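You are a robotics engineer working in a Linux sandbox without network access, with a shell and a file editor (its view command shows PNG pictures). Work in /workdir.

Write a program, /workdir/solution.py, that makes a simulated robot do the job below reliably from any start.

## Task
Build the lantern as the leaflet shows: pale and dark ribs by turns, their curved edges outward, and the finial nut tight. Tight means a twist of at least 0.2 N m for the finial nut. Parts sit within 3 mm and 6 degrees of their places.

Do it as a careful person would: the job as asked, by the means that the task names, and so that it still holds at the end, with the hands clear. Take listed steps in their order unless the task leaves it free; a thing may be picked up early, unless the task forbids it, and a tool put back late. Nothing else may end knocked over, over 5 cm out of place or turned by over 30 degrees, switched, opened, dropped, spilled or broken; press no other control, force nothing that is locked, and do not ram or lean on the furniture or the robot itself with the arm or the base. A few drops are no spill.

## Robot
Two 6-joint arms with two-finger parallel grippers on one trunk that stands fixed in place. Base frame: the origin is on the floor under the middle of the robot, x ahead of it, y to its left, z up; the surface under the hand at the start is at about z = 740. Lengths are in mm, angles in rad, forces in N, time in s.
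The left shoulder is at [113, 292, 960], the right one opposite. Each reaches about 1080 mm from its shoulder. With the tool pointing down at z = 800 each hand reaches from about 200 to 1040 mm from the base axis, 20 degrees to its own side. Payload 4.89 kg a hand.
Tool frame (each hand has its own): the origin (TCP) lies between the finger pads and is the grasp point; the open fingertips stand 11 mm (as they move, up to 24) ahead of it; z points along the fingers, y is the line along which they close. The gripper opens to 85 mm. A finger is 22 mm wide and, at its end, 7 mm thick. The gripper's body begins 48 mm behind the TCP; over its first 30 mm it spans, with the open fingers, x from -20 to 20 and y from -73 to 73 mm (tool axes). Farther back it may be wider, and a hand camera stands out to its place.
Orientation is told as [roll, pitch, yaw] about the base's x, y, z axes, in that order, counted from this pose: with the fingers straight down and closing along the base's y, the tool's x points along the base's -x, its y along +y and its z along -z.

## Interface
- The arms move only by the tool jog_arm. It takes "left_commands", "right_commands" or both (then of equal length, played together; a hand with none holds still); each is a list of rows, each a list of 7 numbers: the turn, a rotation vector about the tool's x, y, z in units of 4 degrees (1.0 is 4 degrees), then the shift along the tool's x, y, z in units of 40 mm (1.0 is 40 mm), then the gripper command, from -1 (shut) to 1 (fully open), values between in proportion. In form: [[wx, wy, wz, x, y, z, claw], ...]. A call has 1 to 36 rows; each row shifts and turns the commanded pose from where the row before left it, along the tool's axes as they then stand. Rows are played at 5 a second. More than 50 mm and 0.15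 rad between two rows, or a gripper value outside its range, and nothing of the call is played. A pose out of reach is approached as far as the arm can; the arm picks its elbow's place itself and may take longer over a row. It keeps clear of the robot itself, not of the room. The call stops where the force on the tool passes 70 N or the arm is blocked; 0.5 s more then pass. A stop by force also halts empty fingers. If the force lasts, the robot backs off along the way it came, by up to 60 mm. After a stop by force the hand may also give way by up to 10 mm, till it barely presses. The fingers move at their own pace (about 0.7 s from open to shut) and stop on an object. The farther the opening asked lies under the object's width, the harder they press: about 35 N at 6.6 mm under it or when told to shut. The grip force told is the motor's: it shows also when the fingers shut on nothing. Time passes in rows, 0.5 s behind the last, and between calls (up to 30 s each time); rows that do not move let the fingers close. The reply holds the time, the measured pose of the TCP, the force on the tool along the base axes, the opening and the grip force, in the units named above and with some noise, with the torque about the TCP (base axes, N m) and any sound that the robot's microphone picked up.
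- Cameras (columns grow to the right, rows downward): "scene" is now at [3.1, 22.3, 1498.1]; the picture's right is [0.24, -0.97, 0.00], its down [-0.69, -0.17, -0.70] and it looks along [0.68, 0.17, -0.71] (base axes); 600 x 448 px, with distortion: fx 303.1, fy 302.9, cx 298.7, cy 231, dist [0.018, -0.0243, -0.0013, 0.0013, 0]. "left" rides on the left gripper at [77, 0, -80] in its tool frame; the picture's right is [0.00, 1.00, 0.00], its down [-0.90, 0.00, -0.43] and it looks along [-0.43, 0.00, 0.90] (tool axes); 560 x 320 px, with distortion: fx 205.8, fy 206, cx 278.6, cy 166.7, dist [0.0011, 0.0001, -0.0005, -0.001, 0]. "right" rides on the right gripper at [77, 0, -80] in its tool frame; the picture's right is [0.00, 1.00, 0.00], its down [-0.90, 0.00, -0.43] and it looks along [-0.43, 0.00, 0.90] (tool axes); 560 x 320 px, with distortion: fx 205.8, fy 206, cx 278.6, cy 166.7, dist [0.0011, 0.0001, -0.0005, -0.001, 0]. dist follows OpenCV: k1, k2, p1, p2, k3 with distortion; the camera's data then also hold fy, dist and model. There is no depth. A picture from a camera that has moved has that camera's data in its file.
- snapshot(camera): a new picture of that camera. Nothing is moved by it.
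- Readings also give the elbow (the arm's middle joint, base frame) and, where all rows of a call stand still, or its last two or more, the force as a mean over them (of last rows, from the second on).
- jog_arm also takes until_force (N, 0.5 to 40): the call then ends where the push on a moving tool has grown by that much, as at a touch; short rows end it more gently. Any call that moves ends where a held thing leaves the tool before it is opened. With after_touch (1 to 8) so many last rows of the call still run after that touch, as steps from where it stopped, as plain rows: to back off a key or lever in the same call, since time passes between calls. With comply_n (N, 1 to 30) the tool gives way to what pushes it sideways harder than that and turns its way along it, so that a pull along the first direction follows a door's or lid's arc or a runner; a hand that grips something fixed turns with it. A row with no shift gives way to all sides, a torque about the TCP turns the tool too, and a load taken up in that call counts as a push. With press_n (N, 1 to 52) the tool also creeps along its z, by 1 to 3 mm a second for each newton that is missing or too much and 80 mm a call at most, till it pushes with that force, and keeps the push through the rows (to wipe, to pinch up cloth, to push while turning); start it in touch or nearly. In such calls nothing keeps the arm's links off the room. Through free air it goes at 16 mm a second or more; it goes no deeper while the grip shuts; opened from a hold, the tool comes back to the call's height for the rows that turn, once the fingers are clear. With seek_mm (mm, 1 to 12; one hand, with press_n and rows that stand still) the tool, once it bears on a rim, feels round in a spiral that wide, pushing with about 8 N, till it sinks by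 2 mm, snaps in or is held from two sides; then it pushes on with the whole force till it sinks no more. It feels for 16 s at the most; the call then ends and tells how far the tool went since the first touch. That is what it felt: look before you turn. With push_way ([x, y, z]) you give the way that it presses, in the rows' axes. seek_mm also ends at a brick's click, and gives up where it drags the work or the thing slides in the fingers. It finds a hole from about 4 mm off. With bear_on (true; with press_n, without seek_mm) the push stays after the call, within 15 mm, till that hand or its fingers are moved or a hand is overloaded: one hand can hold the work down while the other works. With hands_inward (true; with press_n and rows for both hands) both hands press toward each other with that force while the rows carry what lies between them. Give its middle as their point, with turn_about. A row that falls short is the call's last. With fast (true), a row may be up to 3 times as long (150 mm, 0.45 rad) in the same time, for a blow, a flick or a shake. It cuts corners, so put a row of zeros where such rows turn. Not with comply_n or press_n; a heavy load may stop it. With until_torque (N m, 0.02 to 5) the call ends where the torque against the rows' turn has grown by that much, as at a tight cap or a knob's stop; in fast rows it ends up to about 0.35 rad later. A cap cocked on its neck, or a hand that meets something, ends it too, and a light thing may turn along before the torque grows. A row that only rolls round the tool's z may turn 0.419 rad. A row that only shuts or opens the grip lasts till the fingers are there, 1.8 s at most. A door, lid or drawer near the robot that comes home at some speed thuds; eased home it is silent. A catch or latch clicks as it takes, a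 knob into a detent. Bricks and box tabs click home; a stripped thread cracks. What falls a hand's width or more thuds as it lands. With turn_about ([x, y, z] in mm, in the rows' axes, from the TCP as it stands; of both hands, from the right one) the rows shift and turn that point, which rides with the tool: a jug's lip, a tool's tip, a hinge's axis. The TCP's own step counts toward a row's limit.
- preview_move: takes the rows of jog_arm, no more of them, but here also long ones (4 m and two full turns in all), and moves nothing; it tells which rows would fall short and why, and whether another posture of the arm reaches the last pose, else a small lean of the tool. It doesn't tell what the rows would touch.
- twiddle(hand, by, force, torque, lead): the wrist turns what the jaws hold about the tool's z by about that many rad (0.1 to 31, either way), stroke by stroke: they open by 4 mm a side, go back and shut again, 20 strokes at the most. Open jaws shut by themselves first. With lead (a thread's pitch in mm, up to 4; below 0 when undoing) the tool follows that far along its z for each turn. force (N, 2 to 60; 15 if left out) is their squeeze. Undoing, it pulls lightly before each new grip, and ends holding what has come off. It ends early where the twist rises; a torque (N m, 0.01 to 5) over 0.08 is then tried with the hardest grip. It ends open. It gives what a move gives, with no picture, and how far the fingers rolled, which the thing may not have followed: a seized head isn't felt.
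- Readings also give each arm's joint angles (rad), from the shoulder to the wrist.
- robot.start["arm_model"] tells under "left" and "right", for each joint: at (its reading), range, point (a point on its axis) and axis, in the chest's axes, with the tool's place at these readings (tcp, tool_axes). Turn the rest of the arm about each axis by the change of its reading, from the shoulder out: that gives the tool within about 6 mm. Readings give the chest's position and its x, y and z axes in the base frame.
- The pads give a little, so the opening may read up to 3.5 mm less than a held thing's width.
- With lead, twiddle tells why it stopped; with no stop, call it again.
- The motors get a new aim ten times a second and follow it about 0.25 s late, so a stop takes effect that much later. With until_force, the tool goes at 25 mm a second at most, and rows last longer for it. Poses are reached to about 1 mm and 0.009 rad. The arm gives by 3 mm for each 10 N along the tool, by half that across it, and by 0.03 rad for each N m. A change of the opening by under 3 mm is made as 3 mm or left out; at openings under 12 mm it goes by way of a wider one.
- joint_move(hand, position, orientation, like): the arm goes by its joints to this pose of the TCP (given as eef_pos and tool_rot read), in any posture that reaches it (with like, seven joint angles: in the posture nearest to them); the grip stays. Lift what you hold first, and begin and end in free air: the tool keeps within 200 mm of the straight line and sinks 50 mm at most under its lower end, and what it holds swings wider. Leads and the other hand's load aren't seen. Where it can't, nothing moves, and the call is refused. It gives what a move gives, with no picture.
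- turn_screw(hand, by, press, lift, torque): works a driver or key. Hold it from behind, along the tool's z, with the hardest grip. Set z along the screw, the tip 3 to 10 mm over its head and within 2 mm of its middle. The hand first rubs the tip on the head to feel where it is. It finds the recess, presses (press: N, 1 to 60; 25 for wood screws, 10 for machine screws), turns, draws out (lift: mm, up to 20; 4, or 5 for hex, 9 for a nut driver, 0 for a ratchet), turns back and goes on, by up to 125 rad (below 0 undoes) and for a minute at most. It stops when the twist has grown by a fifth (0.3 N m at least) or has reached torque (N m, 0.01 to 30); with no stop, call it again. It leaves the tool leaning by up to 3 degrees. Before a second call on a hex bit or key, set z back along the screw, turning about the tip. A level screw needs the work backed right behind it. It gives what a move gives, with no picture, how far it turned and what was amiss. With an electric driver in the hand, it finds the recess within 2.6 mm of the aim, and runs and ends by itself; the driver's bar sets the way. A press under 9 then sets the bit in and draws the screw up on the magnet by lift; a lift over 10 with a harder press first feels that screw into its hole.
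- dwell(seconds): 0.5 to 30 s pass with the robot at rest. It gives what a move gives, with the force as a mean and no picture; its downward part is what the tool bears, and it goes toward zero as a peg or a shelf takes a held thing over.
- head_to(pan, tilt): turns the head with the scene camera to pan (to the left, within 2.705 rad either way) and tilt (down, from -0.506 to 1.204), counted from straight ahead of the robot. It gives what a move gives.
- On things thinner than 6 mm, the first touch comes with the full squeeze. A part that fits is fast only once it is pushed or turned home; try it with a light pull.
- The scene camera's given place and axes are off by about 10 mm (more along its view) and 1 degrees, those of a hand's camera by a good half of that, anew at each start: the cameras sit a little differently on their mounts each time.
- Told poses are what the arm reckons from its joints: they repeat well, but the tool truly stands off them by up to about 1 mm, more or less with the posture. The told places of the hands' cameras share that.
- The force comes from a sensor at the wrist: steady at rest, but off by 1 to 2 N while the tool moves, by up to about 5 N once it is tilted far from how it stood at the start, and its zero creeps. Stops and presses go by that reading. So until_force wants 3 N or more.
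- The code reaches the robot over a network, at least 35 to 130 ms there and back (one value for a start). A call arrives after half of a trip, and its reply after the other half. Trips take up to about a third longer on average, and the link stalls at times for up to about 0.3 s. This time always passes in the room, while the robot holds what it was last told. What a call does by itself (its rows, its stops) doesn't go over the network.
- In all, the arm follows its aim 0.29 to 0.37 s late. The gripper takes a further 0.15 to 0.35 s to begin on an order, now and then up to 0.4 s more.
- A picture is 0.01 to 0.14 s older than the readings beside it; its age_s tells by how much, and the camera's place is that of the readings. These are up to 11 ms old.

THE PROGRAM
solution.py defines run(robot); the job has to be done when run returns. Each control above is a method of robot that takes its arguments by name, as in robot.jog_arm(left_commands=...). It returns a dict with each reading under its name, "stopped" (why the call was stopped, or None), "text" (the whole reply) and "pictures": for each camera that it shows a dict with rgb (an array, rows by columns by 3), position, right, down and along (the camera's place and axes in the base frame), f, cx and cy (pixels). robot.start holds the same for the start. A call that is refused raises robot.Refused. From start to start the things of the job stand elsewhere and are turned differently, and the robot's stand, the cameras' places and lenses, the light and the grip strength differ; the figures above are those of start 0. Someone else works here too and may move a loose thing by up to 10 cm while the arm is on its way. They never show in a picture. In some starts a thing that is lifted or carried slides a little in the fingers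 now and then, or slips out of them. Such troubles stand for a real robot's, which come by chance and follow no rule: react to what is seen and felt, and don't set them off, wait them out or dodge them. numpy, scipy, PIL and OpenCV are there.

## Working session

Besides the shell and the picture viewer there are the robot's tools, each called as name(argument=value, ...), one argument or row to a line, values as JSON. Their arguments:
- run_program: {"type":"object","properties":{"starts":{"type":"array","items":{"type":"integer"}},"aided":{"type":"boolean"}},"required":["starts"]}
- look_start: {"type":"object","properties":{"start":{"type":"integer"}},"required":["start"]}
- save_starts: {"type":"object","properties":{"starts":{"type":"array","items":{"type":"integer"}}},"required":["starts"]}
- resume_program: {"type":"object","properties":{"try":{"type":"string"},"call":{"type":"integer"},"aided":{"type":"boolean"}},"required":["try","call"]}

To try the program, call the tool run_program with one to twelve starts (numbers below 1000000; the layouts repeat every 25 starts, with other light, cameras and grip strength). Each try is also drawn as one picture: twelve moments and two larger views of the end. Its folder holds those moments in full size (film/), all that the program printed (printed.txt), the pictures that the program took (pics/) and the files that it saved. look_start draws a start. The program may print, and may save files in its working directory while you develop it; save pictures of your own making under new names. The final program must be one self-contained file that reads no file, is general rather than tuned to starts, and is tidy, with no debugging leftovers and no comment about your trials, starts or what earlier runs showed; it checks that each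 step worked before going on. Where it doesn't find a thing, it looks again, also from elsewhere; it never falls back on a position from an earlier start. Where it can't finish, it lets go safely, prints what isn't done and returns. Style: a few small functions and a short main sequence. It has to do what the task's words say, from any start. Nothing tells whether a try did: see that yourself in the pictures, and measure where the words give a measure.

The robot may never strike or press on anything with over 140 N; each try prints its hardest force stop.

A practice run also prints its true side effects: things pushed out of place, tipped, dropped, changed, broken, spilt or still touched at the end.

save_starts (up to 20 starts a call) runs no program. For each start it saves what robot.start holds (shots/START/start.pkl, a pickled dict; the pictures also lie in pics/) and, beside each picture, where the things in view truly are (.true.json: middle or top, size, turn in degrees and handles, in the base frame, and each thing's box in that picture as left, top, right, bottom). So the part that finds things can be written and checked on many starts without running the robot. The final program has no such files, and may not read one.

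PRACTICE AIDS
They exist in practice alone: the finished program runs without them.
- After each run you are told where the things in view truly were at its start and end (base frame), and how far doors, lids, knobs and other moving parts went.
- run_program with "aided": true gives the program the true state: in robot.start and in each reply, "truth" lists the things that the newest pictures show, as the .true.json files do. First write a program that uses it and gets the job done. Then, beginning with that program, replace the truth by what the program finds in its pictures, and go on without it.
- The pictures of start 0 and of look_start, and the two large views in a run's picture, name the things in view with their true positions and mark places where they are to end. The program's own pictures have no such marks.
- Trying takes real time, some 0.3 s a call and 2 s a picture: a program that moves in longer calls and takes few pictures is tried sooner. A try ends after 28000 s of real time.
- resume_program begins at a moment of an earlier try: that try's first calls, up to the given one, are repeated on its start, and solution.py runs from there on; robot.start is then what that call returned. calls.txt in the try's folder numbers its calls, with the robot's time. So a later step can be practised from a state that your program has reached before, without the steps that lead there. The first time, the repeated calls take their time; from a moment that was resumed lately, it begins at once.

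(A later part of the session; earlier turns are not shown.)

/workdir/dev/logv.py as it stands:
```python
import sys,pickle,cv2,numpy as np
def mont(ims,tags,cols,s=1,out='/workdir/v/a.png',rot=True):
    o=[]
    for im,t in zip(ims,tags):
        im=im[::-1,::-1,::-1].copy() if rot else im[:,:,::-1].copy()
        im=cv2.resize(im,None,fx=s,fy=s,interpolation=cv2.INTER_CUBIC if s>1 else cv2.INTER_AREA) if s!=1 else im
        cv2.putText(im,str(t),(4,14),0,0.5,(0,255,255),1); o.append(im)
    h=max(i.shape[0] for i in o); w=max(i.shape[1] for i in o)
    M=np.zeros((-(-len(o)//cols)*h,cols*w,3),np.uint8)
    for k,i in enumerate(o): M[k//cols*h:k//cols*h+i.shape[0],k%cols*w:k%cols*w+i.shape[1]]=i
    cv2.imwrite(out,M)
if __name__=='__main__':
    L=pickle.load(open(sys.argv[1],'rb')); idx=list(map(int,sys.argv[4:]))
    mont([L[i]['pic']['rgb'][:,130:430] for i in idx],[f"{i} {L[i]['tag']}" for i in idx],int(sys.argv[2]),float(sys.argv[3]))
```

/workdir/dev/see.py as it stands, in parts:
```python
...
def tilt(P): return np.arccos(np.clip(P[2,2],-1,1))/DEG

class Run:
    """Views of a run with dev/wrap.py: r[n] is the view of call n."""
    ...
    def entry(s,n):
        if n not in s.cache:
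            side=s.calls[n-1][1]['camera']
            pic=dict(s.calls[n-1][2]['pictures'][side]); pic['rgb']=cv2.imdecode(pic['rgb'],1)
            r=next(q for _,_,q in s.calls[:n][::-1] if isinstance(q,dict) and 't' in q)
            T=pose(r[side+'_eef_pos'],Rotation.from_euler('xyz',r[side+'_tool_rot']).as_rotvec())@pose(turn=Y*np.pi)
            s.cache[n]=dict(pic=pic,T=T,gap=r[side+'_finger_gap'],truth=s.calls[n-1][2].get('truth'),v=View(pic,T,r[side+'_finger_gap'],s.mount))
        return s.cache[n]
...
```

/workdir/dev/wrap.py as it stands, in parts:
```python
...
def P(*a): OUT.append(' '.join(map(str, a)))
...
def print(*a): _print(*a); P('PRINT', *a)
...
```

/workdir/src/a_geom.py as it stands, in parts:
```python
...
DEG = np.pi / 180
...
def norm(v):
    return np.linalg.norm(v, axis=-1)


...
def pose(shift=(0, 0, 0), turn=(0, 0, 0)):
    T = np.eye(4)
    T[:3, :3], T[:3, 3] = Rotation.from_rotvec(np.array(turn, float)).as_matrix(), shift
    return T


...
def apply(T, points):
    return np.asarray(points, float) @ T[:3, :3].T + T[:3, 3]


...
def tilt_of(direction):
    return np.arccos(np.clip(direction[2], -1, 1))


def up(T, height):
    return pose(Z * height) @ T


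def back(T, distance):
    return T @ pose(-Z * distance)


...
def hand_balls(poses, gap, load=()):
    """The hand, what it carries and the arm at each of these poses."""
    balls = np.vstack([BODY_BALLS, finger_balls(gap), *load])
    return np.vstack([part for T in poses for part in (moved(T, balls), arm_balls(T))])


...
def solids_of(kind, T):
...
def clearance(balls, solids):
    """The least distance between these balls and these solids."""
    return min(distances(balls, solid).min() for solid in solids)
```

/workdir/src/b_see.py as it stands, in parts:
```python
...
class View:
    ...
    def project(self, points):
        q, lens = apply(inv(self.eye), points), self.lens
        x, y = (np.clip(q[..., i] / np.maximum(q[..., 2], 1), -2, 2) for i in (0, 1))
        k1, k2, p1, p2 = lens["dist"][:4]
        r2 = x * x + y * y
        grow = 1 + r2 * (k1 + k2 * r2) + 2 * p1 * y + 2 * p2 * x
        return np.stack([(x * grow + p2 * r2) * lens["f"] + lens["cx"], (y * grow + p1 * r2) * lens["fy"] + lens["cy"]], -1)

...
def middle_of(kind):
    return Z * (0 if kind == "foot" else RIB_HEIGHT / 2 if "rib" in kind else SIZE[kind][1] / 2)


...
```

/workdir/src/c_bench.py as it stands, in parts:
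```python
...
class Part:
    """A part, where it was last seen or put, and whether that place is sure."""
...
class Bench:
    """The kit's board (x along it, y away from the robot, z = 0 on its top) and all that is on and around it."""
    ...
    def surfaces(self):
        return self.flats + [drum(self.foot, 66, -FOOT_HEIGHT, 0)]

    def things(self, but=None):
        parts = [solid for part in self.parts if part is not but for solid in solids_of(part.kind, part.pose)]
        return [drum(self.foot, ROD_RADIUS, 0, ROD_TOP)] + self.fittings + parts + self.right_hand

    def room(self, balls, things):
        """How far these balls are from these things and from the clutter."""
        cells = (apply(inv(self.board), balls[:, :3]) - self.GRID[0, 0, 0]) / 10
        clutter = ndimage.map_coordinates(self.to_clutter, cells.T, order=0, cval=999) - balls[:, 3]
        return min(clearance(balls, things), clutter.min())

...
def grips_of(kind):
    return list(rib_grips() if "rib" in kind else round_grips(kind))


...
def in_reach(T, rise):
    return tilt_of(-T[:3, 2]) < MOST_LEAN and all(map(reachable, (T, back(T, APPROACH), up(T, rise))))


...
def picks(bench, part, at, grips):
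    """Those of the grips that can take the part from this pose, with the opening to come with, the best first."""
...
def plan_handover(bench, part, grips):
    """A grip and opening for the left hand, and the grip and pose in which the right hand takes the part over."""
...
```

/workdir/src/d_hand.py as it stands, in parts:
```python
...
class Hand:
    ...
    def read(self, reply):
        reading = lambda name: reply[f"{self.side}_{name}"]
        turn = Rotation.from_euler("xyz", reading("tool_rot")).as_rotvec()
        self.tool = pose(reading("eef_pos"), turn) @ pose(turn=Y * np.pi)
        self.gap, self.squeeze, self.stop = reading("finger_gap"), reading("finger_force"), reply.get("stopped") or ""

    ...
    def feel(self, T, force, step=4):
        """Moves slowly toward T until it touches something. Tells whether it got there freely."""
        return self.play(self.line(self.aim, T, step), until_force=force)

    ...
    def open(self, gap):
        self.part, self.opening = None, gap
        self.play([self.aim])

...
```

run_program(
  starts=[320,321,322,323,324,326,328,329],
  aided=true,
)

```text
start 320: the program ran to its end; ended at 673 s after 373 calls; force stops 0; side effects: none; picture: runs/017_start320/film.png
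truly, at the start (base frame, mm): battery puck middle [827.0, 525.0, 758.0], turned -98.0 degrees; lamp ring middle [531.0, 253.0, 753.0], turned 5.0 degrees; tube shade middle [922.0, 332.0, 799.0], turned -52.0 degrees; pale rib middle [879.0, 505.0, 813.0], turned 45.0 degrees; dark rib middle [549.0, 104.0, 813.0], turned -135.0 degrees; pale rib middle [584.0, 68.0, 813.0], turned -135.0 degrees; dark rib middle [915.0, 469.0, 813.0], turned 45.0 degrees; pale rib middle [985.0, 398.0, 813.0], turned 45.0 degrees; dark rib middle [514.0, 139.0, 813.0], turned -135.0 degrees; pale rib middle [620.0, 33.0, 813.0], turned -135.0 degrees; dark rib middle [950.0, 434.0, 813.0], turned 45.0 degrees; slotted crown middle [706.0, -9.0, 758.0], turned 49.0 degrees; lantern roof middle [975.0, 273.0, 758.0], turned 137.0 degrees; finial nut middle [583.0, 165.0, 762.0], turned -135.0 degrees; address label middle [525.0, -108.0, 815.0], turned -135.0 degrees; label feeder middle [559.0, -142.0, 777.0], turned -135.0 degrees
truly, at the end (base frame, mm): tube shade middle [727.0, 291.0, 825.0], turned -64.0 degrees; pale rib middle [879.0, 505.0, 813.0], turned 45.0 degrees; dark rib middle [549.0, 104.0, 813.0], turned -135.0 degrees; pale rib middle [584.0, 68.0, 813.0], turned -135.0 degrees; dark rib middle [915.0, 469.0, 813.0], turned 45.0 degrees; pale rib middle [891.0, 428.0, 753.0], turned 32.0 degrees; dark rib middle [514.0, 139.0, 813.0], turned -135.0 degrees; pale rib middle [620.0, 33.0, 813.0], turned -135.0 degrees; dark rib middle [950.0, 434.0, 813.0], turned 45.0 degrees; slotted crown middle [706.0, -9.0, 758.0], turned 49.0 degrees; lantern roof middle [975.0, 273.0, 758.0], turned 137.0 degrees; finial nut middle [583.0, 165.0, 762.0], turned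 -135.0 degrees; lantern foot middle [728.0, 290.0, 840.0], turned -135.0 degrees; lantern kit board middle [753.0, 265.0, 753.0], turned -135.0 degrees; address label middle [525.0, -108.0, 815.0], turned -135.0 degrees; dice pack middle [1103.0, 481.0, 749.0], turned -131.0 degrees
The pale rib: it slipped out of the fingers.
The pale rib: there is no way to grip it.
The pale rib: there is no way to grip it.
The pale rib: there is no way to grip it.
The pale rib: there is no way to grip it.
The pale rib: there is no way to grip it.
The pale rib: there is no way to grip it.
The pale rib: there is no way to grip it.
The pale rib: there is no way to grip it.
The pale rib: there is no way to grip it.
The pale rib: there is no way to grip it.
The pale rib: there is no way to grip it.
Stopped: the pale rib doesn't get to its place. Not mounted: pale rib, pale rib, pale rib, pale rib, dark rib, dark rib, dark rib, dark rib.
t 673.2 calls 372

start 321: the program ran to its end; ended at 935 s after 488 calls; force stops 0; side effects: none; picture: runs/017_start321/film.png
truly, at the start (base frame, mm): battery puck middle [892.0, 595.0, 758.0], turned -63.0 degrees; lamp ring middle [443.0, 157.0, 755.0], turned 107.0 degrees; tube shade middle [1017.0, 247.0, 789.0], turned -56.0 degrees; pale rib middle [879.0, 505.0, 813.0], turned 45.0 degrees; dark rib middle [549.0, 104.0, 813.0], turned -135.0 degrees; pale rib middle [584.0, 68.0, 813.0], turned -135.0 degrees; dark rib middle [915.0, 469.0, 813.0], turned 45.0 degrees; pale rib middle [985.0, 398.0, 813.0], turned 45.0 degrees; dark rib middle [514.0, 139.0, 813.0], turned -135.0 degrees; pale rib middle [620.0, 33.0, 813.0], turned -135.0 degrees; dark rib middle [950.0, 434.0, 813.0], turned 45.0 degrees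; slotted crown middle [709.0, 133.0, 760.0], turned -135.0 degrees; lantern roof middle [819.0, 222.0, 761.0], turned 143.0 degrees; finial nut middle [613.0, 265.0, 762.0], turned 24.0 degrees; address label middle [525.0, -108.0, 815.0], turned -135.0 degrees; label feeder middle [559.0, -142.0, 777.0], turned -135.0 degrees
truly, at the end (base frame, mm): tube shade middle [728.0, 290.0, 825.0], turned -41.0 degrees; pale rib middle [781.0, 291.0, 823.0], turned 1.0 degrees; dark rib middle [549.0, 104.0, 813.0], turned -135.0 degrees; pale rib middle [584.0, 68.0, 813.0], turned -135.0 degrees; dark rib middle [915.0, 469.0, 813.0], turned 45.0 degrees; pale rib middle [674.0, 289.0, 823.0], turned -179.0 degrees; dark rib middle [514.0, 139.0, 813.0], turned -135.0 degrees; pale rib middle [795.0, 243.0, 761.0], turned 139.0 degrees; dark rib middle [950.0, 434.0, 813.0], turned 45.0 degrees; slotted crown middle [709.0, 133.0, 760.0], turned -135.0 degrees; lantern roof middle [819.0, 222.0, 761.0], turned 143.0 degrees; finial nut middle [613.0, 265.0, 762.0], turned 24.0 degrees; lantern foot middle [728.0, 290.0, 840.0], turned -134.0 degrees; lantern kit board middle [753.0, 265.0, 753.0], turned -135.0 degrees; address label middle [525.0, -108.0, 815.0], turned -135.0 degrees; lantern leaflet middle [939.0, -46.0, 873.0], turned -136.0 degrees
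The pale rib: it slipped out of the fingers.
The pale rib: it isn't where it was seen.
The pale rib: there is no way to grip it.
The pale rib: it isn't where it was seen.
The pale rib: it slipped out of the fingers.
The pale rib: there is no way to grip it.
The pale rib: there is no way to grip it.
The pale rib: there is no way to grip it.
The pale rib: there is no way to grip it.
The pale rib: there is no way to grip it.
The pale rib: there is no way to grip it.
The pale rib: there is no way to grip it.
The pale rib: there is no way to grip it.
The pale rib: there is no way to grip it.
The pale rib: there is no way to grip it.
The pale rib: there is no way to grip it.
Stopped: the pale rib doesn't get to its place. Not mounted: pale rib, pale rib, dark rib, dark rib, dark rib, dark rib.
t 934.6 calls 486

start 322: the program ran to its end; ended at 647 s after 377 calls; force stops 0; side effects: none; picture: runs/017_start322/film.png
truly, at the start (base frame, mm): battery puck middle [887.0, 426.0, 758.0], turned -49.0 degrees; lamp ring middle [635.0, 297.0, 756.0], turned 81.0 degrees; tube shade middle [846.0, 257.0, 799.0], turned 172.0 degrees; pale rib middle [879.0, 575.0, 813.0], turned 45.0 degrees; dark rib middle [549.0, 174.0, 813.0], turned -135.0 degrees; pale rib middle [584.0, 139.0, 813.0], turned -135.0 degrees; dark rib middle [915.0, 540.0, 813.0], turned 45.0 degrees; pale rib middle [985.0, 469.0, 813.0], turned 45.0 degrees; dark rib middle [514.0, 210.0, 813.0], turned -135.0 degrees; pale rib middle [620.0, 104.0, 813.0], turned -135.0 degrees; dark rib middle [950.0, 505.0, 813.0], turned 45.0 degrees; slotted crown middle [691.0, 182.0, 760.0], turned 48.0 degrees; lantern roof middle [1038.0, 399.0, 757.0], turned 29.0 degrees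; finial nut middle [552.0, 244.0, 762.0], turned -113.0 degrees; address label middle [525.0, -37.0, 815.0], turned -135.0 degrees; label feeder middle [559.0, -71.0, 777.0], turned -135.0 degrees
truly, at the end (base frame, mm): tube shade middle [728.0, 361.0, 825.0], turned 169.0 degrees; pale rib middle [879.0, 575.0, 813.0], turned 45.0 degrees; dark rib middle [549.0, 174.0, 813.0], turned -135.0 degrees; pale rib middle [584.0, 139.0, 813.0], turned -135.0 degrees; dark rib middle [915.0, 540.0, 813.0], turned 45.0 degrees; pale rib middle [961.0, 487.0, 824.0], turned 44.0 degrees; dark rib middle [514.0, 210.0, 813.0], turned -135.0 degrees; pale rib middle [620.0, 104.0, 813.0], turned -135.0 degrees; dark rib middle [947.0, 507.0, 813.0], turned 45.0 degrees; slotted crown middle [691.0, 182.0, 760.0], turned 48.0 degrees; lantern roof middle [1038.0, 398.0, 757.0], turned 29.0 degrees; finial nut middle [552.0, 244.0, 762.0], turned -113.0 degrees; lantern foot middle [728.0, 360.0, 840.0], turned -135.0 degrees; lantern kit board middle [753.0, 336.0, 753.0], turned -135.0 degrees; dice pack middle [1103.0, 552.0, 749.0], turned -131.0 degrees; lantern leaflet middle [1083.0, 167.0, 873.0], turned -134.0 degrees
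The pale rib: it slipped out of the fingers.
The pale rib: there is no way to grip it.
The pale rib: there is no way to grip it.
The pale rib: there is no way to grip it.
The pale rib: there is no way to grip it.
The pale rib: there is no way to grip it.
The pale rib: there is no way to grip it.
The pale rib: there is no way to grip it.
The pale rib: there is no way to grip it.
The pale rib: there is no way to grip it.
The pale rib: there is no way to grip it.
The pale rib: there is no way to grip it.
Stopped: the pale rib doesn't get to its place. Not mounted: pale rib, pale rib, pale rib, pale rib, dark rib, dark rib, dark rib, dark rib.
t 646.6 calls 376

start 323: the program ran to its end; ended at 1002 s after 449 calls; force stops 0; side effects: none; picture: runs/017_start323/film.png
truly, at the start (base frame, mm): battery puck middle [827.0, 436.0, 758.0], turned -64.0 degrees; lamp ring middle [487.0, 252.0, 756.0], turned 56.0 degrees; tube shade middle [880.0, 293.0, 799.0], turned -12.0 degrees; pale rib middle [879.0, 575.0, 813.0], turned 45.0 degrees; dark rib middle [549.0, 174.0, 813.0], turned -135.0 degrees; pale rib middle [584.0, 139.0, 813.0], turned -135.0 degrees; dark rib middle [915.0, 540.0, 813.0], turned 45.0 degrees; pale rib middle [985.0, 469.0, 813.0], turned 45.0 degrees; dark rib middle [514.0, 210.0, 813.0], turned -135.0 degrees; pale rib middle [620.0, 104.0, 813.0], turned -135.0 degrees; dark rib middle [950.0, 505.0, 813.0], turned 45.0 degrees; slotted crown middle [783.0, 150.0, 758.0], turned 174.0 degrees; lantern roof middle [1034.0, 423.0, 761.0], turned -54.0 degrees; finial nut middle [614.0, 284.0, 762.0], turned -75.0 degrees; address label middle [525.0, -37.0, 815.0], turned -135.0 degrees; label feeder middle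 [559.0, -71.0, 777.0], turned -135.0 degrees
truly, at the end (base frame, mm): tube shade middle [728.0, 362.0, 825.0], turned -110.0 degrees; pale rib middle [729.0, 308.0, 823.0], turned -89.0 degrees; dark rib middle [691.0, 323.0, 823.0], turned -134.0 degrees; pale rib middle [727.0, 415.0, 829.0], turned 91.0 degrees; dark rib middle [767.0, 324.0, 823.0], turned -44.0 degrees; pale rib middle [782.0, 362.0, 823.0], turned 1.0 degrees; dark rib middle [690.0, 398.0, 823.0], turned 136.0 degrees; pale rib middle [675.0, 360.0, 823.0], turned -179.0 degrees; dark rib middle [765.0, 400.0, 823.0], turned 46.0 degrees; slotted crown middle [783.0, 150.0, 758.0], turned 174.0 degrees; lantern roof middle [1034.0, 423.0, 761.0], turned -54.0 degrees; finial nut middle [615.0, 284.0, 762.0], turned -75.0 degrees; lantern foot middle [728.0, 361.0, 840.0], turned -134.0 degrees; lantern kit board middle [753.0, 336.0, 753.0], turned -135.0 degrees
The shade: it slipped out of the fingers.
The pale rib: it slipped out of the fingers.
The pale rib: it slipped out of the fingers.
The pale rib: there is no way to grip it.
The dark rib: it slipped out of the fingers.
The dark rib: it slipped out of the fingers.
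The lantern is built and its nut is tight.
t 1001.7 calls 446

start 324: the program ran to its end; ended at 957 s after 466 calls; force stops 0; side effects: none; picture: runs/017_start324/film.png
truly, at the start (base frame, mm): battery puck middle [851.0, 371.0, 758.0], turned 86.0 degrees; lamp ring middle [565.0, 262.0, 756.0], turned -121.0 degrees; tube shade middle [948.0, 335.0, 799.0], turned 124.0 degrees; pale rib middle [879.0, 505.0, 813.0], turned 45.0 degrees; dark rib middle [549.0, 104.0, 813.0], turned -135.0 degrees; pale rib middle [584.0, 68.0, 813.0], turned -135.0 degrees; dark rib middle [915.0, 469.0, 813.0], turned 45.0 degrees; pale rib middle [985.0, 398.0, 813.0], turned 45.0 degrees; dark rib middle [514.0, 139.0, 813.0], turned -135.0 degrees; pale rib middle [620.0, 33.0, 813.0], turned -135.0 degrees; dark rib middle [950.0, 434.0, 813.0], turned 45.0 degrees; slotted crown middle [768.0, 78.0, 760.0], turned -52.0 degrees; finial nut middle [575.0, 172.0, 762.0], turned -151.0 degrees; address label middle [525.0, -108.0, 815.0], turned -135.0 degrees; label feeder middle [559.0, -142.0, 777.0], turned -135.0 degrees; lantern foot middle [728.0, 290.0, 840.0], turned -135.0 degrees
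truly, at the end (base frame, mm): tube shade middle [727.0, 289.0, 825.0], turned 132.0 degrees; pale rib middle [728.0, 236.0, 823.0], turned -90.0 degrees; dark rib middle [690.0, 252.0, 823.0], turned -135.0 degrees; pale rib middle [675.0, 290.0, 823.0], turned -180.0 degrees; dark rib middle [766.0, 252.0, 823.0], turned -45.0 degrees; pale rib middle [782.0, 290.0, 823.0], turned 0.0 degrees; dark rib middle [690.0, 328.0, 823.0], turned 135.0 degrees; pale rib middle [728.0, 344.0, 823.0], turned 90.0 degrees; dark rib middle [766.0, 328.0, 823.0], turned 45.0 degrees; slotted crown middle [768.0, 77.0, 760.0], turned -52.0 degrees; lantern roof middle [1063.0, 390.0, 761.0], turned 22.0 degrees; finial nut middle [575.0, 172.0, 762.0], turned -151.0 degrees; lantern foot middle [728.0, 290.0, 840.0], turned -135.0 degrees; lantern kit board middle [753.0, 265.0, 753.0], turned -135.0 degrees; address label middle [525.0, -108.0, 815.0], turned -135.0 degrees; label feeder middle [559.0, -142.0, 777.0], turned -135.0 degrees
The pale rib: it slipped out of the fingers.
The pale rib: the fingers didn't shut on it.
The pale rib: it slipped out of the fingers.
The pale rib: the fingers didn't shut on it.
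The pale rib: it slipped out of the fingers.
The pale rib: the fingers didn't shut on it.
The pale rib: it isn't where it was seen.
The pale rib: it isn't where it was seen.
The pale rib: it isn't where it was seen.
The lantern is built and its nut is tight.
t 957.1 calls 463

start 326: the program ran to its end; ended at 1175 s after 563 calls; force stops 0; side effects: none; picture: runs/017_start326/film.png
truly, at the start (base frame, mm): battery puck middle [850.0, 434.0, 758.0], turned 33.0 degrees; lamp ring middle [631.0, 222.0, 756.0], turned 99.0 degrees; tube shade middle [957.0, 310.0, 799.0], turned 108.0 degrees; pale rib middle [879.0, 505.0, 813.0], turned 45.0 degrees; dark rib middle [549.0, 104.0, 813.0], turned -135.0 degrees; pale rib middle [584.0, 68.0, 813.0], turned -135.0 degrees; dark rib middle [915.0, 469.0, 813.0], turned 45.0 degrees; pale rib middle [985.0, 398.0, 813.0], turned 45.0 degrees; dark rib middle [514.0, 139.0, 813.0], turned -135.0 degrees; pale rib middle [620.0, 33.0, 813.0], turned -135.0 degrees; dark rib middle [950.0, 434.0, 813.0], turned 45.0 degrees; slotted crown middle [760.0, 76.0, 760.0], turned 116.0 degrees; lantern roof middle [889.0, 221.0, 761.0], turned -95.0 degrees; finial nut middle [483.0, 212.0, 754.0], turned -33.0 degrees; address label middle [525.0, -108.0, 815.0], turned -135.0 degrees; label feeder middle [559.0, -142.0, 777.0], turned -135.0 degrees
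truly, at the end (base frame, mm): tube shade middle [728.0, 291.0, 825.0], turned 104.0 degrees; pale rib middle [728.0, 344.0, 823.0], turned 90.0 degrees; dark rib middle [690.0, 253.0, 823.0], turned -135.0 degrees; pale rib middle [728.0, 237.0, 823.0], turned -90.0 degrees; dark rib middle [766.0, 252.0, 823.0], turned -45.0 degrees; pale rib middle [781.0, 291.0, 823.0], turned 0.0 degrees; dark rib middle [695.0, 324.0, 823.0], turned -45.0 degrees; pale rib middle [674.0, 290.0, 823.0], turned -180.0 degrees; dark rib middle [766.0, 328.0, 823.0], turned 45.0 degrees; slotted crown middle [760.0, 76.0, 760.0], turned 116.0 degrees; lantern roof middle [889.0, 221.0, 761.0], turned -95.0 degrees; finial nut middle [482.0, 212.0, 754.0], turned -33.0 degrees; lantern foot middle [728.0, 290.0, 840.0], turned -135.0 degrees; lantern kit board middle [753.0, 265.0, 753.0], turned -135.0 degrees; address label middle [525.0, -108.0, 815.0], turned -135.0 degrees; label feeder middle [559.0, -142.0, 777.0], turned -135.0 degrees
The pale rib: it slipped out of the fingers.
The pale rib: it slipped out of the fingers.
The dark rib: it slipped out of the fingers.
The dark rib: it slipped out of the fingers.
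The dark rib: it slipped out of the fingers.
The dark rib: there is no way to grip it.
The dark rib: there is no way to grip it.
The dark rib: there is no way to grip it.
The dark rib: there is no way to grip it.
The dark rib: there is no way to grip it.
The dark rib: there is no way to grip it.
Stopped: the dark rib doesn't get to its place. Not mounted: dark rib.
t 1174.7 calls 560

start 328: the program ran to its end; ended at 1143 s after 527 calls; force stops 0; side effects: none; picture: runs/017_start328/film.png
truly, at the start (base frame, mm): battery puck middle [894.0, 368.0, 758.0], turned 136.0 degrees; lamp ring middle [620.0, 151.0, 756.0], turned 149.0 degrees; tube shade middle [935.0, 303.0, 799.0], turned -140.0 degrees; pale rib middle [879.0, 505.0, 813.0], turned 45.0 degrees; dark rib middle [549.0, 104.0, 813.0], turned -135.0 degrees; pale rib middle [584.0, 68.0, 813.0], turned -135.0 degrees; dark rib middle [915.0, 469.0, 813.0], turned 45.0 degrees; pale rib middle [985.0, 398.0, 813.0], turned 45.0 degrees; dark rib middle [514.0, 139.0, 813.0], turned -135.0 degrees; pale rib middle [620.0, 33.0, 813.0], turned -135.0 degrees; dark rib middle [950.0, 434.0, 813.0], turned 45.0 degrees; slotted crown middle [752.0, 80.0, 760.0], turned 117.0 degrees; lantern roof middle [919.0, 179.0, 751.0], turned -108.0 degrees; finial nut middle [540.0, 271.0, 752.0], turned 169.0 degrees; address label middle [525.0, -108.0, 815.0], turned -135.0 degrees; label feeder middle [559.0, -142.0, 777.0], turned -135.0 degrees
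truly, at the end (base frame, mm): tube shade middle [727.0, 291.0, 825.0], turned -155.0 degrees; pale rib middle [728.0, 237.0, 823.0], turned -90.0 degrees; dark rib middle [691.0, 253.0, 823.0], turned -135.0 degrees; pale rib middle [729.0, 344.0, 823.0], turned 90.0 degrees; dark rib middle [691.0, 329.0, 823.0], turned 135.0 degrees; pale rib middle [782.0, 290.0, 823.0], turned 0.0 degrees; dark rib middle [766.0, 252.0, 823.0], turned -45.0 degrees; pale rib middle [675.0, 291.0, 823.0], turned 180.0 degrees; dark rib middle [767.0, 328.0, 823.0], turned 45.0 degrees; slotted crown middle [752.0, 80.0, 760.0], turned 117.0 degrees; lantern roof middle [919.0, 179.0, 751.0], turned -108.0 degrees; finial nut middle [540.0, 271.0, 752.0], turned 169.0 degrees; lantern foot middle [729.0, 291.0, 840.0], turned -135.0 degrees; lantern kit board middle [753.0, 265.0, 753.0], turned -135.0 degrees; lantern leaflet middle [993.0, -2.0, 873.0], turned -135.0 degrees; address label middle [525.0, -108.0, 815.0], turned -135.0 degrees
The pale rib: it slipped out of the fingers.
The pale rib: there is no way to grip it.
The pale rib: it slipped out of the fingers.
The pale rib: there is no way to grip it.
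The pale rib: there is no way to grip it.
The pale rib: there is no way to grip it.
The pale rib: there is no way to grip it.
The pale rib: there is no way to grip it.
The pale rib: it isn't where it was seen.
The dark rib: it slipped out of the fingers.
The lantern is built and its nut is tight.
t 1142.5 calls 524

start 329: the program ran to its end; ended at 876 s after 474 calls; force stops 0; side effects: none; picture: runs/017_start329/film.png
truly, at the start (base frame, mm): battery puck middle [863.0, 423.0, 758.0], turned 130.0 degrees; lamp ring middle [612.0, 338.0, 752.0], turned 178.0 degrees; tube shade middle [931.0, 349.0, 799.0], turned -21.0 degrees; pale rib middle [879.0, 505.0, 813.0], turned 45.0 degrees; dark rib middle [549.0, 104.0, 813.0], turned -135.0 degrees; pale rib middle [584.0, 68.0, 813.0], turned -135.0 degrees; dark rib middle [915.0, 469.0, 813.0], turned 45.0 degrees; pale rib middle [985.0, 398.0, 813.0], turned 45.0 degrees; dark rib middle [514.0, 139.0, 813.0], turned -135.0 degrees; pale rib middle [620.0, 33.0, 813.0], turned -135.0 degrees; dark rib middle [950.0, 434.0, 813.0], turned 45.0 degrees; slotted crown middle [771.0, 42.0, 757.0], turned -56.0 degrees; lantern roof middle [893.0, 178.0, 757.0], turned 57.0 degrees; finial nut middle [525.0, 220.0, 762.0], turned 104.0 degrees; address label middle [525.0, -108.0, 815.0], turned -135.0 degrees; label feeder middle [559.0, -142.0, 777.0], turned -135.0 degrees
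truly, at the end (base frame, mm): tube shade middle [727.0, 290.0, 825.0], turned -51.0 degrees; pale rib middle [729.0, 343.0, 823.0], turned 90.0 degrees; dark rib middle [549.0, 104.0, 813.0], turned -135.0 degrees; pale rib middle [728.0, 236.0, 823.0], turned -90.0 degrees; dark rib middle [915.0, 469.0, 813.0], turned 45.0 degrees; pale rib middle [782.0, 290.0, 823.0], turned 0.0 degrees; dark rib middle [514.0, 139.0, 813.0], turned -135.0 degrees; pale rib middle [675.0, 290.0, 823.0], turned -180.0 degrees; dark rib middle [839.0, 357.0, 767.0], turned 14.0 degrees; slotted crown middle [771.0, 42.0, 757.0], turned -56.0 degrees; lantern roof middle [893.0, 178.0, 757.0], turned 57.0 degrees; finial nut middle [525.0, 220.0, 762.0], turned 104.0 degrees; lantern foot middle [728.0, 290.0, 840.0], turned -135.0 degrees; lantern kit board middle [753.0, 265.0, 753.0], turned -135.0 degrees; address label middle [525.0, -108.0, 815.0], turned -135.0 degrees; label feeder middle [559.0, -142.0, 777.0], turned -135.0 degrees
The pale rib: it slipped out of the fingers.
The dark rib: it slipped out of the fingers.
The dark rib: there is no way to grip it.
The dark rib: there is no way to grip it.
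The dark rib: there is no way to grip it.
The dark rib: there is no way to grip it.
The dark rib: there is no way to grip it.
The dark rib: there is no way to grip it.
The dark rib: there is no way to grip it.
The dark rib: there is no way to grip it.
The dark rib: there is no way to grip it.
The dark rib: there is no way to grip it.
The dark rib: there is no way to grip it.
Stopped: the dark rib doesn't get to its place. Not mounted: dark rib, dark rib, dark rib, dark rib.
t 875.8 calls 472
```

```bash
cd /workdir; cd dev; cat > q2.py <<'E'
exec(open('see.py').read())
CASES=[]
for d in sorted(glob.glob('/workdir/runs/017_*')):
    r=Run(d); seen=[]
    for c in r.extra['cases']:
        if 'pose' not in c: continue
        t=c['truth']
        if any(norm(np.array(t['centre'])-s)<3 for s in seen): continue
        seen.append(np.array(t['centre'])); c['run']=r; c['name']=d[-3:]+':%d'%c['a']; CASES.append(c)
def snaps(c,a,b): return [n for n in c['run'].snaps if c[a]<n<=c[b]]
def bench_at(r,n):
    s=r.extra['state'][n]; b=Bench(s['board']); b.foot=s['foot']; b.right_hand=s['right']; b.to_clutter=r.extra['clutter'].astype(float)
    for p in s['parts']:
        q=Part(p['kind'],p['pose']); q.__dict__.update(p); b.parts.append(q)
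    return b
if __name__=='__main__':
    ims=[];tags=[]
    for i,c in enumerate(CASES):
        t=c['truth']; T=c['pose']
        print(i,c['name'],c['kind'][:4],'truth',t['centre'],t['tilt'],t['yaw'],'fit err',apply(T,middle_of(c['kind'])+3.5*X)-t['centre'],'tilt %.0f'%tilt(T),'y.z %.2f'%T[2,1],'from drop %.0f'%norm((apply(c['guess'],Z*62)-t['centre'])[:2]))
        e=c['run'].entry(snaps(c,'c','d')[0]); im=cv2.resize(e['pic']['rgb'],None,fx=1.4,fy=1.4,interpolation=cv2.INTER_CUBIC)
        ims.append(cv2.getRectSubPix(im,(250,250),tuple(map(float,e['v'].project(np.array(t['centre'],float))*1.4)))); tags.append(i)
    mont(ims,tags,6)
E
python3 q2.py
```

```text
0 320:97 pale truth [891.0, 428.0, 753.0] 90 32.0 fit err [-1.1  -0.43 -1.91] tilt 90 y.z -1.00 from drop 97
1 321:101 pale truth [862.0, 279.0, 753.0] 90 -126.0 fit err [ 0.27 -0.51 -0.55] tilt 90 y.z -1.00 from drop 84
2 321:215 pale truth [795.0, 243.0, 761.0] 89 139.0 fit err [ 0.24 -0.02  1.03] tilt 89 y.z 0.86 from drop 66
3 322:104 pale truth [961.0, 487.0, 824.0] 23 44.0 fit err [-2.77  0.97 -6.6 ] tilt 23 y.z -0.39 from drop 37
4 323:151 pale truth [717.0, 532.0, 748.0] 102 61.0 fit err [ 0.84  0.39 -1.23] tilt 102 y.z -0.98 from drop 105
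5 323:245 pale truth [774.0, 444.0, 756.0] 92 80.0 fit err [ 6.23 -0.01 -0.76] tilt 89 y.z -1.00 from drop 56
6 323:323 dark truth [950.0, 505.0, 813.0] 0 43.0 fit err [ 1.06 -0.68 -0.01] tilt 0 y.z -0.00 from drop 3
7 323:390 dark truth [655.0, 286.0, 812.0] 0 -133.0 fit err [ 1.21 -0.27 -0.78] tilt 0 y.z 0.00 from drop 56
8 324:115 pale truth [723.0, 448.0, 751.0] 100 78.0 fit err [ 0.07 -0.32 -1.67] tilt 100 y.z -0.98 from drop 82
9 324:197 pale truth [625.0, 170.0, 753.0] 90 31.0 fit err [ 0.23 -0.7  -1.17] tilt 90 y.z -1.00 from drop 27
10 324:277 pale truth [664.0, 369.0, 753.0] 90 160.0 fit err [-0.37 -0.4  -1.78] tilt 90 y.z 1.00 from drop 81
11 324:306 pale truth [652.0, 373.0, 751.0] 97 162.0 fit err [-0.87 -0.36 -1.5 ] tilt 96 y.z 0.99 from drop 16
12 326:124 pale truth [879.0, 504.0, 813.0] 0 45.0 fit err [0.66 0.36 0.45] tilt 0 y.z -0.00 from drop 27
13 326:193 pale truth [585.0, 68.0, 813.0] 0 -135.0 fit err [ 0.4  -0.01  0.  ] tilt 0 y.z -0.00 from drop 67
14 326:290 dark truth [625.0, 247.0, 753.0] 90 167.0 fit err [ 1.04 -0.07 -0.26] tilt 90 y.z -1.00 from drop 80
15 326:342 dark truth [593.0, 112.0, 779.0] 75 45.0 fit err [-0.12  0.63 -0.18] tilt 75 y.z -0.00 from drop 87
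16 326:415 dark truth [695.0, 324.0, 823.0] 1 -45.0 fit err [0.95 0.77 7.12] tilt 179 y.z 0.02 from drop 5
17 328:112 pale truth [699.0, 429.0, 750.0] 102 58.0 fit err [ 0.03 -0.07 -1.45] tilt 102 y.z -0.98 from drop 87
18 328:204 pale truth [548.0, 163.0, 753.0] 90 -144.0 fit err [ 0.23 -0.24 -0.52] tilt 90 y.z 1.00 from drop 50
19 328:424 dark truth [832.0, 276.0, 753.0] 90 -47.0 fit err [-0.27 -0.32 -0.9 ] tilt 90 y.z -1.00 from drop 72
20 329:156 pale truth [585.0, 68.0, 813.0] 0 -134.0 fit err [-0.18  0.38 -0.62] tilt 0 y.z -0.00 from drop 34
21 329:203 dark truth [839.0, 357.0, 767.0] 87 14.0 fit err [ 0.06  0.35 -0.42] tilt 87 y.z -0.00 from drop 82
```

View /workdir/v/a.png

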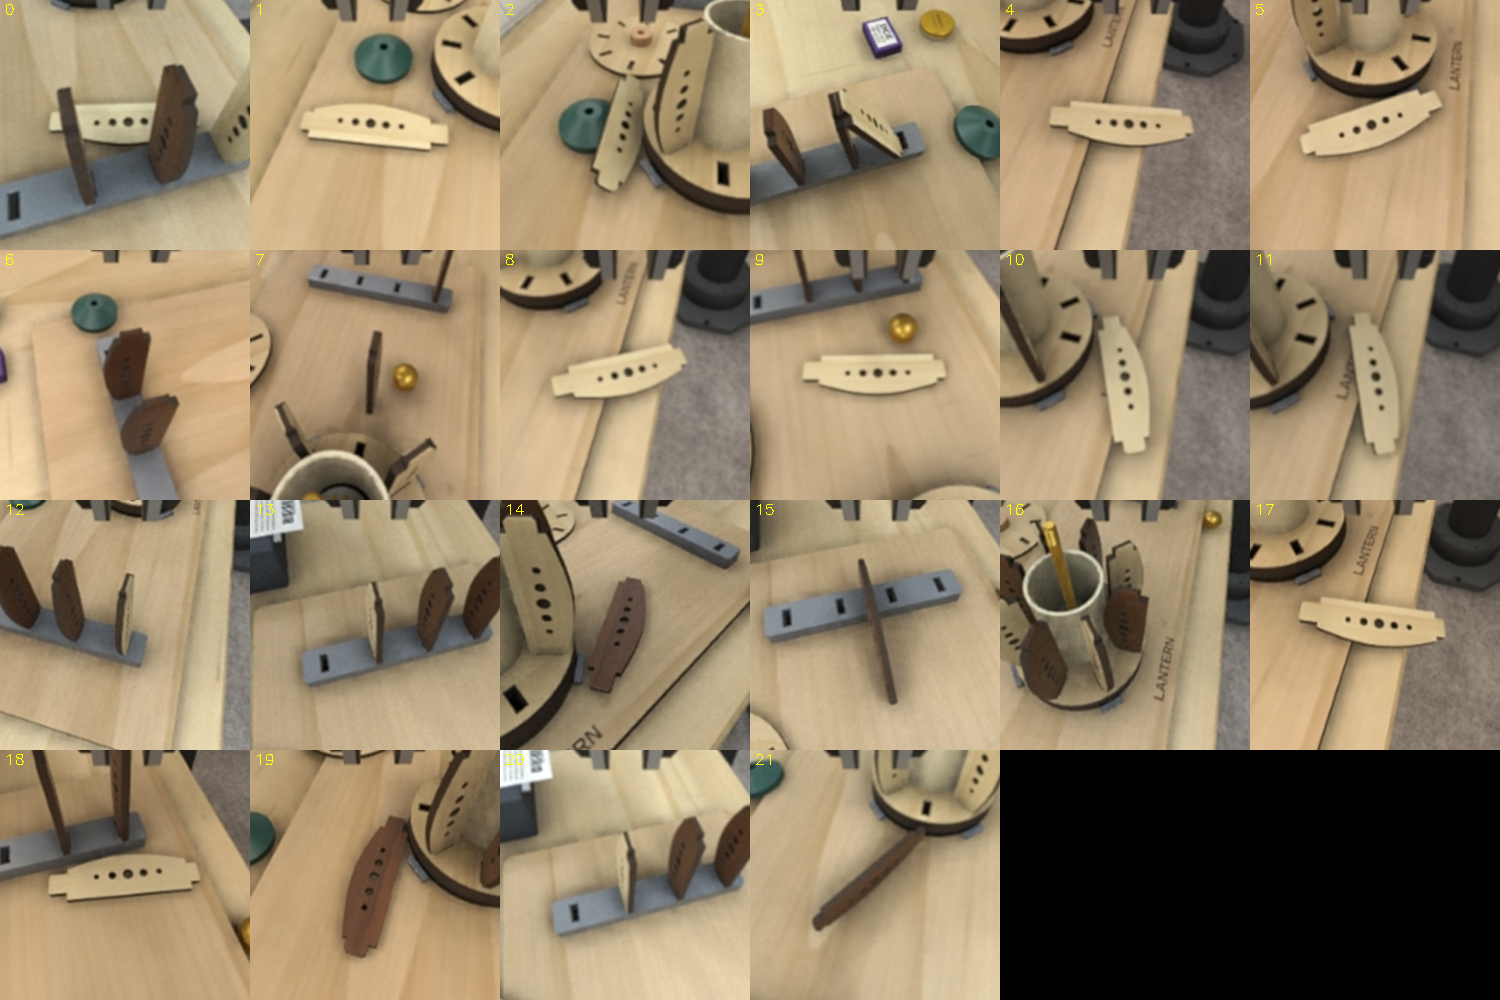

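```bash
cd /workdir; show(){ awk -v a="#$2 " -v b="#$3 " 'index($0,a){f=1} f{print} index($0,b){exit}' runs/$1/out.txt | grep -v -e snap -e clear_path -e follow_foot | sed -e 's/jog_ //; s/stopped in row/STOP/; s/(left hand): the force.*//; s/until_force/uf/; s/  */ /g' | cut -c1-140; }; declare -f show > dev/show.sh
echo 326; show 017_start326 359 416 | grep -v "^ #.* l [0-9]* \[" ; echo 328; grep -v -e "^    #" -e clear_path -e follow_f runs/017_start328/out.txt | sed -n '/INJECT/,$p' | sed 's/  */ /g' | cut -c1-120 | head -70
```

```text
326
 recognise (0.1s) dark rib 0.75 [635. 154.1 759.6] tilt 75.2 x 45 ERR [-0.1 0.6 -0.2] true tilt 75 yaw 45.0
 plan_seating (0.0s) lean 50 width 6 open 26 at [554.9 75.3 808.6] tilt 154.8 x -135
take dark rib
 shift_of (0.0s) dark rib 0.3 edges 0.77 ERR [-0.1 0.6 -0.2] true tilt 75 yaw 45.0
 #368 t=801 l 8 {'uf': 8} [555.1 75.9 809.1] F [-0.8 -0.2 0.2] gap 26.0 
 #370 t=805 l 4 {'uf': 20} [554.9 76.1 854.4] F [-0.8 -0.2 -0.3] gap 6.0 
put
lower
 #372 t=814 l 6 {'uf': 6} [679.5 340. 899.4] F [-2. -0.5 -0.6] gap 6.0 
 #374 t=816 l 6 {'uf': 6} [678.6 338.5 897.3] F [-2.2 -0.7 1.2] gap 6.0 STOP 3 
 #375 t=833 l 3 {'press_n': 8} [681.4 336.9 895.8] F [-4.9 3. 7.9] gap 6.0 the left tool went since the first touch: [3.0, -2.4, -1.3]
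 #377 t=838 l 4 {'uf': 15} [649.3 367. 931.8] F [-2. -0.5 -0.6] gap 20.0 
find dark rib
 #380 t=845 l 1 {'uf': 15} [ 684.7 316.8 1002.9] F [-1. 0.1 -0.1] gap 20.0 
 recognise (0.0s) dark rib 0.11 [695.8 323.6 775.2] tilt 0.2 x 136 ERR [-71.9 -2. 14.2] true tilt 0 yaw 45.0
 seek_out (0.5s) dark rib 0.63 [689. 330.3 785.6] tilt 109.0 x 136 ERR [ 1.8 -1.4 4.7] true tilt 108 yaw -45.0
 recognise (0.0s) dark rib 0.52 [686.9 333.1 784.3] tilt 109.7 x 139 ERR [-0.1 1.2 2.6] true tilt 108 yaw -45.0
 plan_seating (0.0s) lean 55 width 6 open 26 at [654. 365.3 797.3] tilt 125.3 x 134
take dark rib
 shift_of (0.0s) dark rib 0.7 edges 0.35 ERR [-0.1 1.2 2.6] true tilt 108 yaw -45.0
 #391 t=867 l 8 {'uf': 8} [654.1 365.5 796.8] F [-2.5 -0.6 -0.2] gap 26.0 
 #393 t=871 l 4 {'uf': 20} [654.3 365.5 842.3] F [-2.3 -0.6 -0.7] gap 6.0 
put
lower
 #395 t=880 l 6 {'uf': 6} [673.4 344.9 817.1] F [-2.4 -0.5 -0.6] gap 6.0 
 #398 t=883 l 6 {'uf': 6} [673.4 343.2 814.2] F [-1. -1.8 0.3] gap 6.0 STOP 3 
 #399 t=889 l 3 {'press_n': 8} [673.1 344.4 808.5] F [-1.9 -0.7 0.2] gap 6.0 the left tool went since the first touch: [-0.1, 1.0, -5.6]|STO
 #400 t=890 l 4 {'uf': 6} [673.1 344.4 808.5] F [-1.4 -0.6 -0.2] gap 6.0 STOP 3 
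 #401 t=896 l 3 {'press_n': 8} [672.1 343.8 808.1] F [-2.1 0. 0.2] gap 6.0 the left tool went since the first touch: [-0.8, -0.5, -0.1]|STOP
 #403 t=901 l 5 {'uf': 15} [636.5 377.4 842.7] F [-1.9 -0.7 -0.6] gap 20.0 
find dark rib
 recognise (0.1s) dark rib 0.41 [696.9 323.8 769.8] tilt 6.4 x 134 ERR [-0.7 2.6 -1. ] true tilt 7 yaw -44.0
 plan_seating (0.0s) lean 5 width 6 open 26 at [686.2 328.8 891.5] tilt 177.8 x 135
take dark rib
 shift_of (0.0s) dark rib 0.5 edges 0.40 ERR [-0.7 2.6 -1. ] true tilt 7 yaw -44.0
 #411 t=916 l 8 {'uf': 8} [686. 329. 891.5] F [-0.7 -0.1 0.7] gap 26.0 
 #413 t=920 l 4 {'uf': 20} [686.6 329.1 935.3] F [-0.9 -0.2 0.4] gap 0.0 STOP 4 (left hand): the held thing left the tool; the commanded pos
PRINT The dark rib: it slipped out of the fingers.
recover dark rib
 #415 t=924 l 5 {'uf': 15} [684.2 329. 995.1] F [-0.7 0.2 0.8] gap 14.0 
328
 INJECT drop at row 5 of 14
PRINT The pale rib: it slipped out of the fingers.
recover pale rib
 TRUTH [699.0, 429.0, 750.0] 102 58.0
 recognise (0.1s) pale rib 0.67 [748.7 393.9 761.5] tilt 102.0 x 58 ERR [ 0. -0.1 -1.4] true tilt 102 yaw 58.0
 plan_seating (0.2s) None
 plan_regrip (0.0s) None
 plan_handover (0.1s) lean 100 width 35 open 55 at [693.2 433. 770.6] tilt 177.8 x 148
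take pale rib
 shift_of (0.0s) pale rib 0.2 edges 0.59 ERR [ 0. -0.1 -1.4] true tilt 102 yaw 58.0
hand_over
find pale rib
 recognise (0.0s) pale rib 0.54 [ 658.6 172.3 1107.2] tilt 178.0 x 32 ERR [ 3.1 -3.4 -3.7] true tilt 1 yaw 45.0
 plan_seating (0.0s) None
 plan_regrip (0.0s) None
PRINT The pale rib: there is no way to grip it.
recover pale rib
find pale rib
 recognise (0.1s) pale rib 0.57 [659. 171.2 983.2] tilt 0.0 x 33 ERR [ 1.9 -2.8 -4.8] true tilt 1 yaw 45.0
 plan_seating (0.0s) lean 0 width 6 open 26 at [ 659. 171.2 1104.6] tilt 180.0 x -147
take pale rib
 shift_of (0.0s) pale rib 0.8 edges 0.49 ERR [ 1.9 -2.8 -4.8] true tilt 1 yaw 45.0
park
put
lower
find pale rib
 recognise (0.1s) pale rib 0.62 [728.4 239.7 760. ] tilt 0.0 x -90 ERR [ 0.4 0.2 -1. ] true tilt 0 yaw -90.0
mount pale rib
 plan_seating (0.0s) lean 5 width 6 open 26 at [623.6 36.7 871.9] tilt 175.0 x -135
take pale rib
 shift_of (0.0s) pale rib 0.2 edges 0.70 ERR [-0.3 -0.3 -1.3] true tilt 0 yaw -135.0
put
lower
find pale rib
 recognise (0.0s) pale rib 0.57 [678. 289.4 760.8] tilt 0.0 x 178 ERR [-0.5 -0.5 -0.2] true tilt 0 yaw -180.0
mount pale rib
 plan_seating (0.0s) lean 0 width 6 open 26 at [586.8 70.6 871.1] tilt 180.0 x -135
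take pale rib
 shift_of (0.0s) pale rib 0.2 edges 0.75 ERR [ 0.3 0.1 -1.3] true tilt 0 yaw -135.0
put
 INJECT drop at row 3 of 31
PRINT The pale rib: it slipped out of the fingers.
recover pale rib
 TRUTH [548.0, 163.0, 753.0] 90 -144.0
 recognise (0.1s) pale rib 0.69 [587.1 114.4 752.5] tilt 90.0 x -144 ERR [ 0.2 -0.2 -0.5] true tilt 90 yaw -144.0
 plan_seating (0.2s) None
 plan_regrip (0.0s) None
 plan_handover (1.2s) None
PRINT The pale rib: there is no way to grip it.
recover pale rib
 TRUTH [548.0, 163.0, 753.0] 90 -144.0
 recognise (0.1s) pale rib 0.70 [587. 114.3 752.3] tilt 90.0 x -144 ERR [ 0.1 -0.3 -0.7] true tilt 90 yaw -144.0
 plan_seating (0.3s) None
 plan_regrip (0.0s) None
 plan_handover (1.4s) None
PRINT The pale rib: there is no way to grip it.
recover pale rib
 TRUTH [548.0, 163.0, 753.0] 90 -144.0
 recognise (0.1s) pale rib 0.68 [587.3 114.5 752.2] tilt 90.0 x -144 ERR [ 0.3 -0.2 -0.8] true tilt 90 yaw -144.0
 plan_seating (0.3s) None
 plan_regrip (0.0s) None
 plan_handover (1.3s) None
PRINT The pale rib: there is no way to grip it.
recover pale rib
 TRUTH [548.0, 163.0, 753.0] 90 -144.0
 recognise (0.1s) pale rib 0.69 [587.1 114.3 752.4] tilt 90.0 x -144 ERR [ 0.2 -0.3 -0.6] true tilt 90 yaw -144.0
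 plan_seating (0.3s) None
 plan_regrip (0.0s) None
 plan_handover (1.3s) None
PRINT The pale rib: there is no way to grip it.
```

```bash
cd /workdir/dev; cat > q3.py <<'E'
exec(open('q2.py').read().split("if __name__")[0])
for i in map(int,sys.argv[1:]):
    c=CASES[i]; b=bench_at(c['run'],snaps(c,'c','d')[-1]); part=b.parts[c['index']]; part.pose=c['pose']
    G=grips_of(part.kind); P=list(picks(b,part,part.pose,G))
    print(i,'picks',len(P),[(round(g.width),apply(g.pose,[0,0,0]).round().tolist(),round(tilt_of(-(part.pose@g.pose)[:3,2])/DEG)) for g,o in P[:4]])
    rows=[]
    for g in G:
        T=part.pose@g.pose
        if in_reach(T,45):
            balls=np.vstack([hand_balls([back(T,d) for d in (0,15,35,60)],g.width+9),hand_balls([up(T,h) for h in (0,22,45)],g.width)])
            rows.append((round(b.room(balls,b.things(part)),1),round(clearance(balls,b.surfaces()),1),round(clearance(hand_balls([T],g.width+9),solids_of(part.kind,part.pose)),1),round(g.width),g.pose[:3,3].round().tolist(),round(tilt_of(-T[:3,2])/DEG)))
    rows.sort(key=lambda r:-min(r[0],r[1]+3)); print('   reach',len(rows),rows[:3])
    print('   handover',plan_handover(b,part,G) is not None)
E
python3 q3.py 0 2 3 18 21 | sed 's/np.float64//g'
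```

```text
0 picks 0 []
   reach 160 [((-1.7), (1.4), (3.6), 34, [3.0, -22.0, 50.0], 5), ((-3.0), (1.3), (3.6), 34, [3.0, -22.0, 50.0], 0), ((-5.5), (1.4), (3.6), 34, [3.0, -22.0, 50.0], 5)]
   handover False
2 picks 0 []
   reach 185 [((-7.9), (-5.4), (0.4), 31, [1.0, 22.0, 109.0], 55), ((-8.8), (-6.3), (0.4), 31, [1.0, 23.0, 107.0], 51), ((-9.6), (-7.2), (0.4), 31, [1.0, 23.0, 105.0], 48)]
   handover False
3 picks 0 []
   reach 118 [((-3.7), (97.8), (3.5), 6, [-19.0, 0.0, 124.0], 40), ((-3.7), (97.0), (3.5), 6, [-20.0, 0.0, 122.0], 44), ((-3.7), (97.0), (3.5), 6, [-20.0, -0.0, 122.0], 44)]
   handover False
18 picks 0 []
   reach 204 [((4.0), (2.5), (0.4), 31, [1.0, 23.0, 105.0], 40), ((4.0), (2.5), (0.4), 31, [1.0, 23.0, 105.0], 40), ((3.6), (2.5), (0.4), 31, [1.0, 24.0, 103.0], 35)]
   handover False
21 picks 22 [(6, [-20.0, 0.0, 107.0], 2), (6, [-20.0, 0.0, 87.0], 2), (6, [-19.0, 0.0, 105.0], 3), (6, [-19.0, 0.0, 85.0], 3)]
   reach 65 [((27.5), (18.3), (3.5), 6, [-20.0, 0.0, 109.0], 7), ((34.9), (18.3), (3.5), 6, [-20.0, 0.0, 107.0], 2), ((29.0), (17.6), (3.5), 6, [-21.0, 0.0, 93.0], 17)]
   handover False
```

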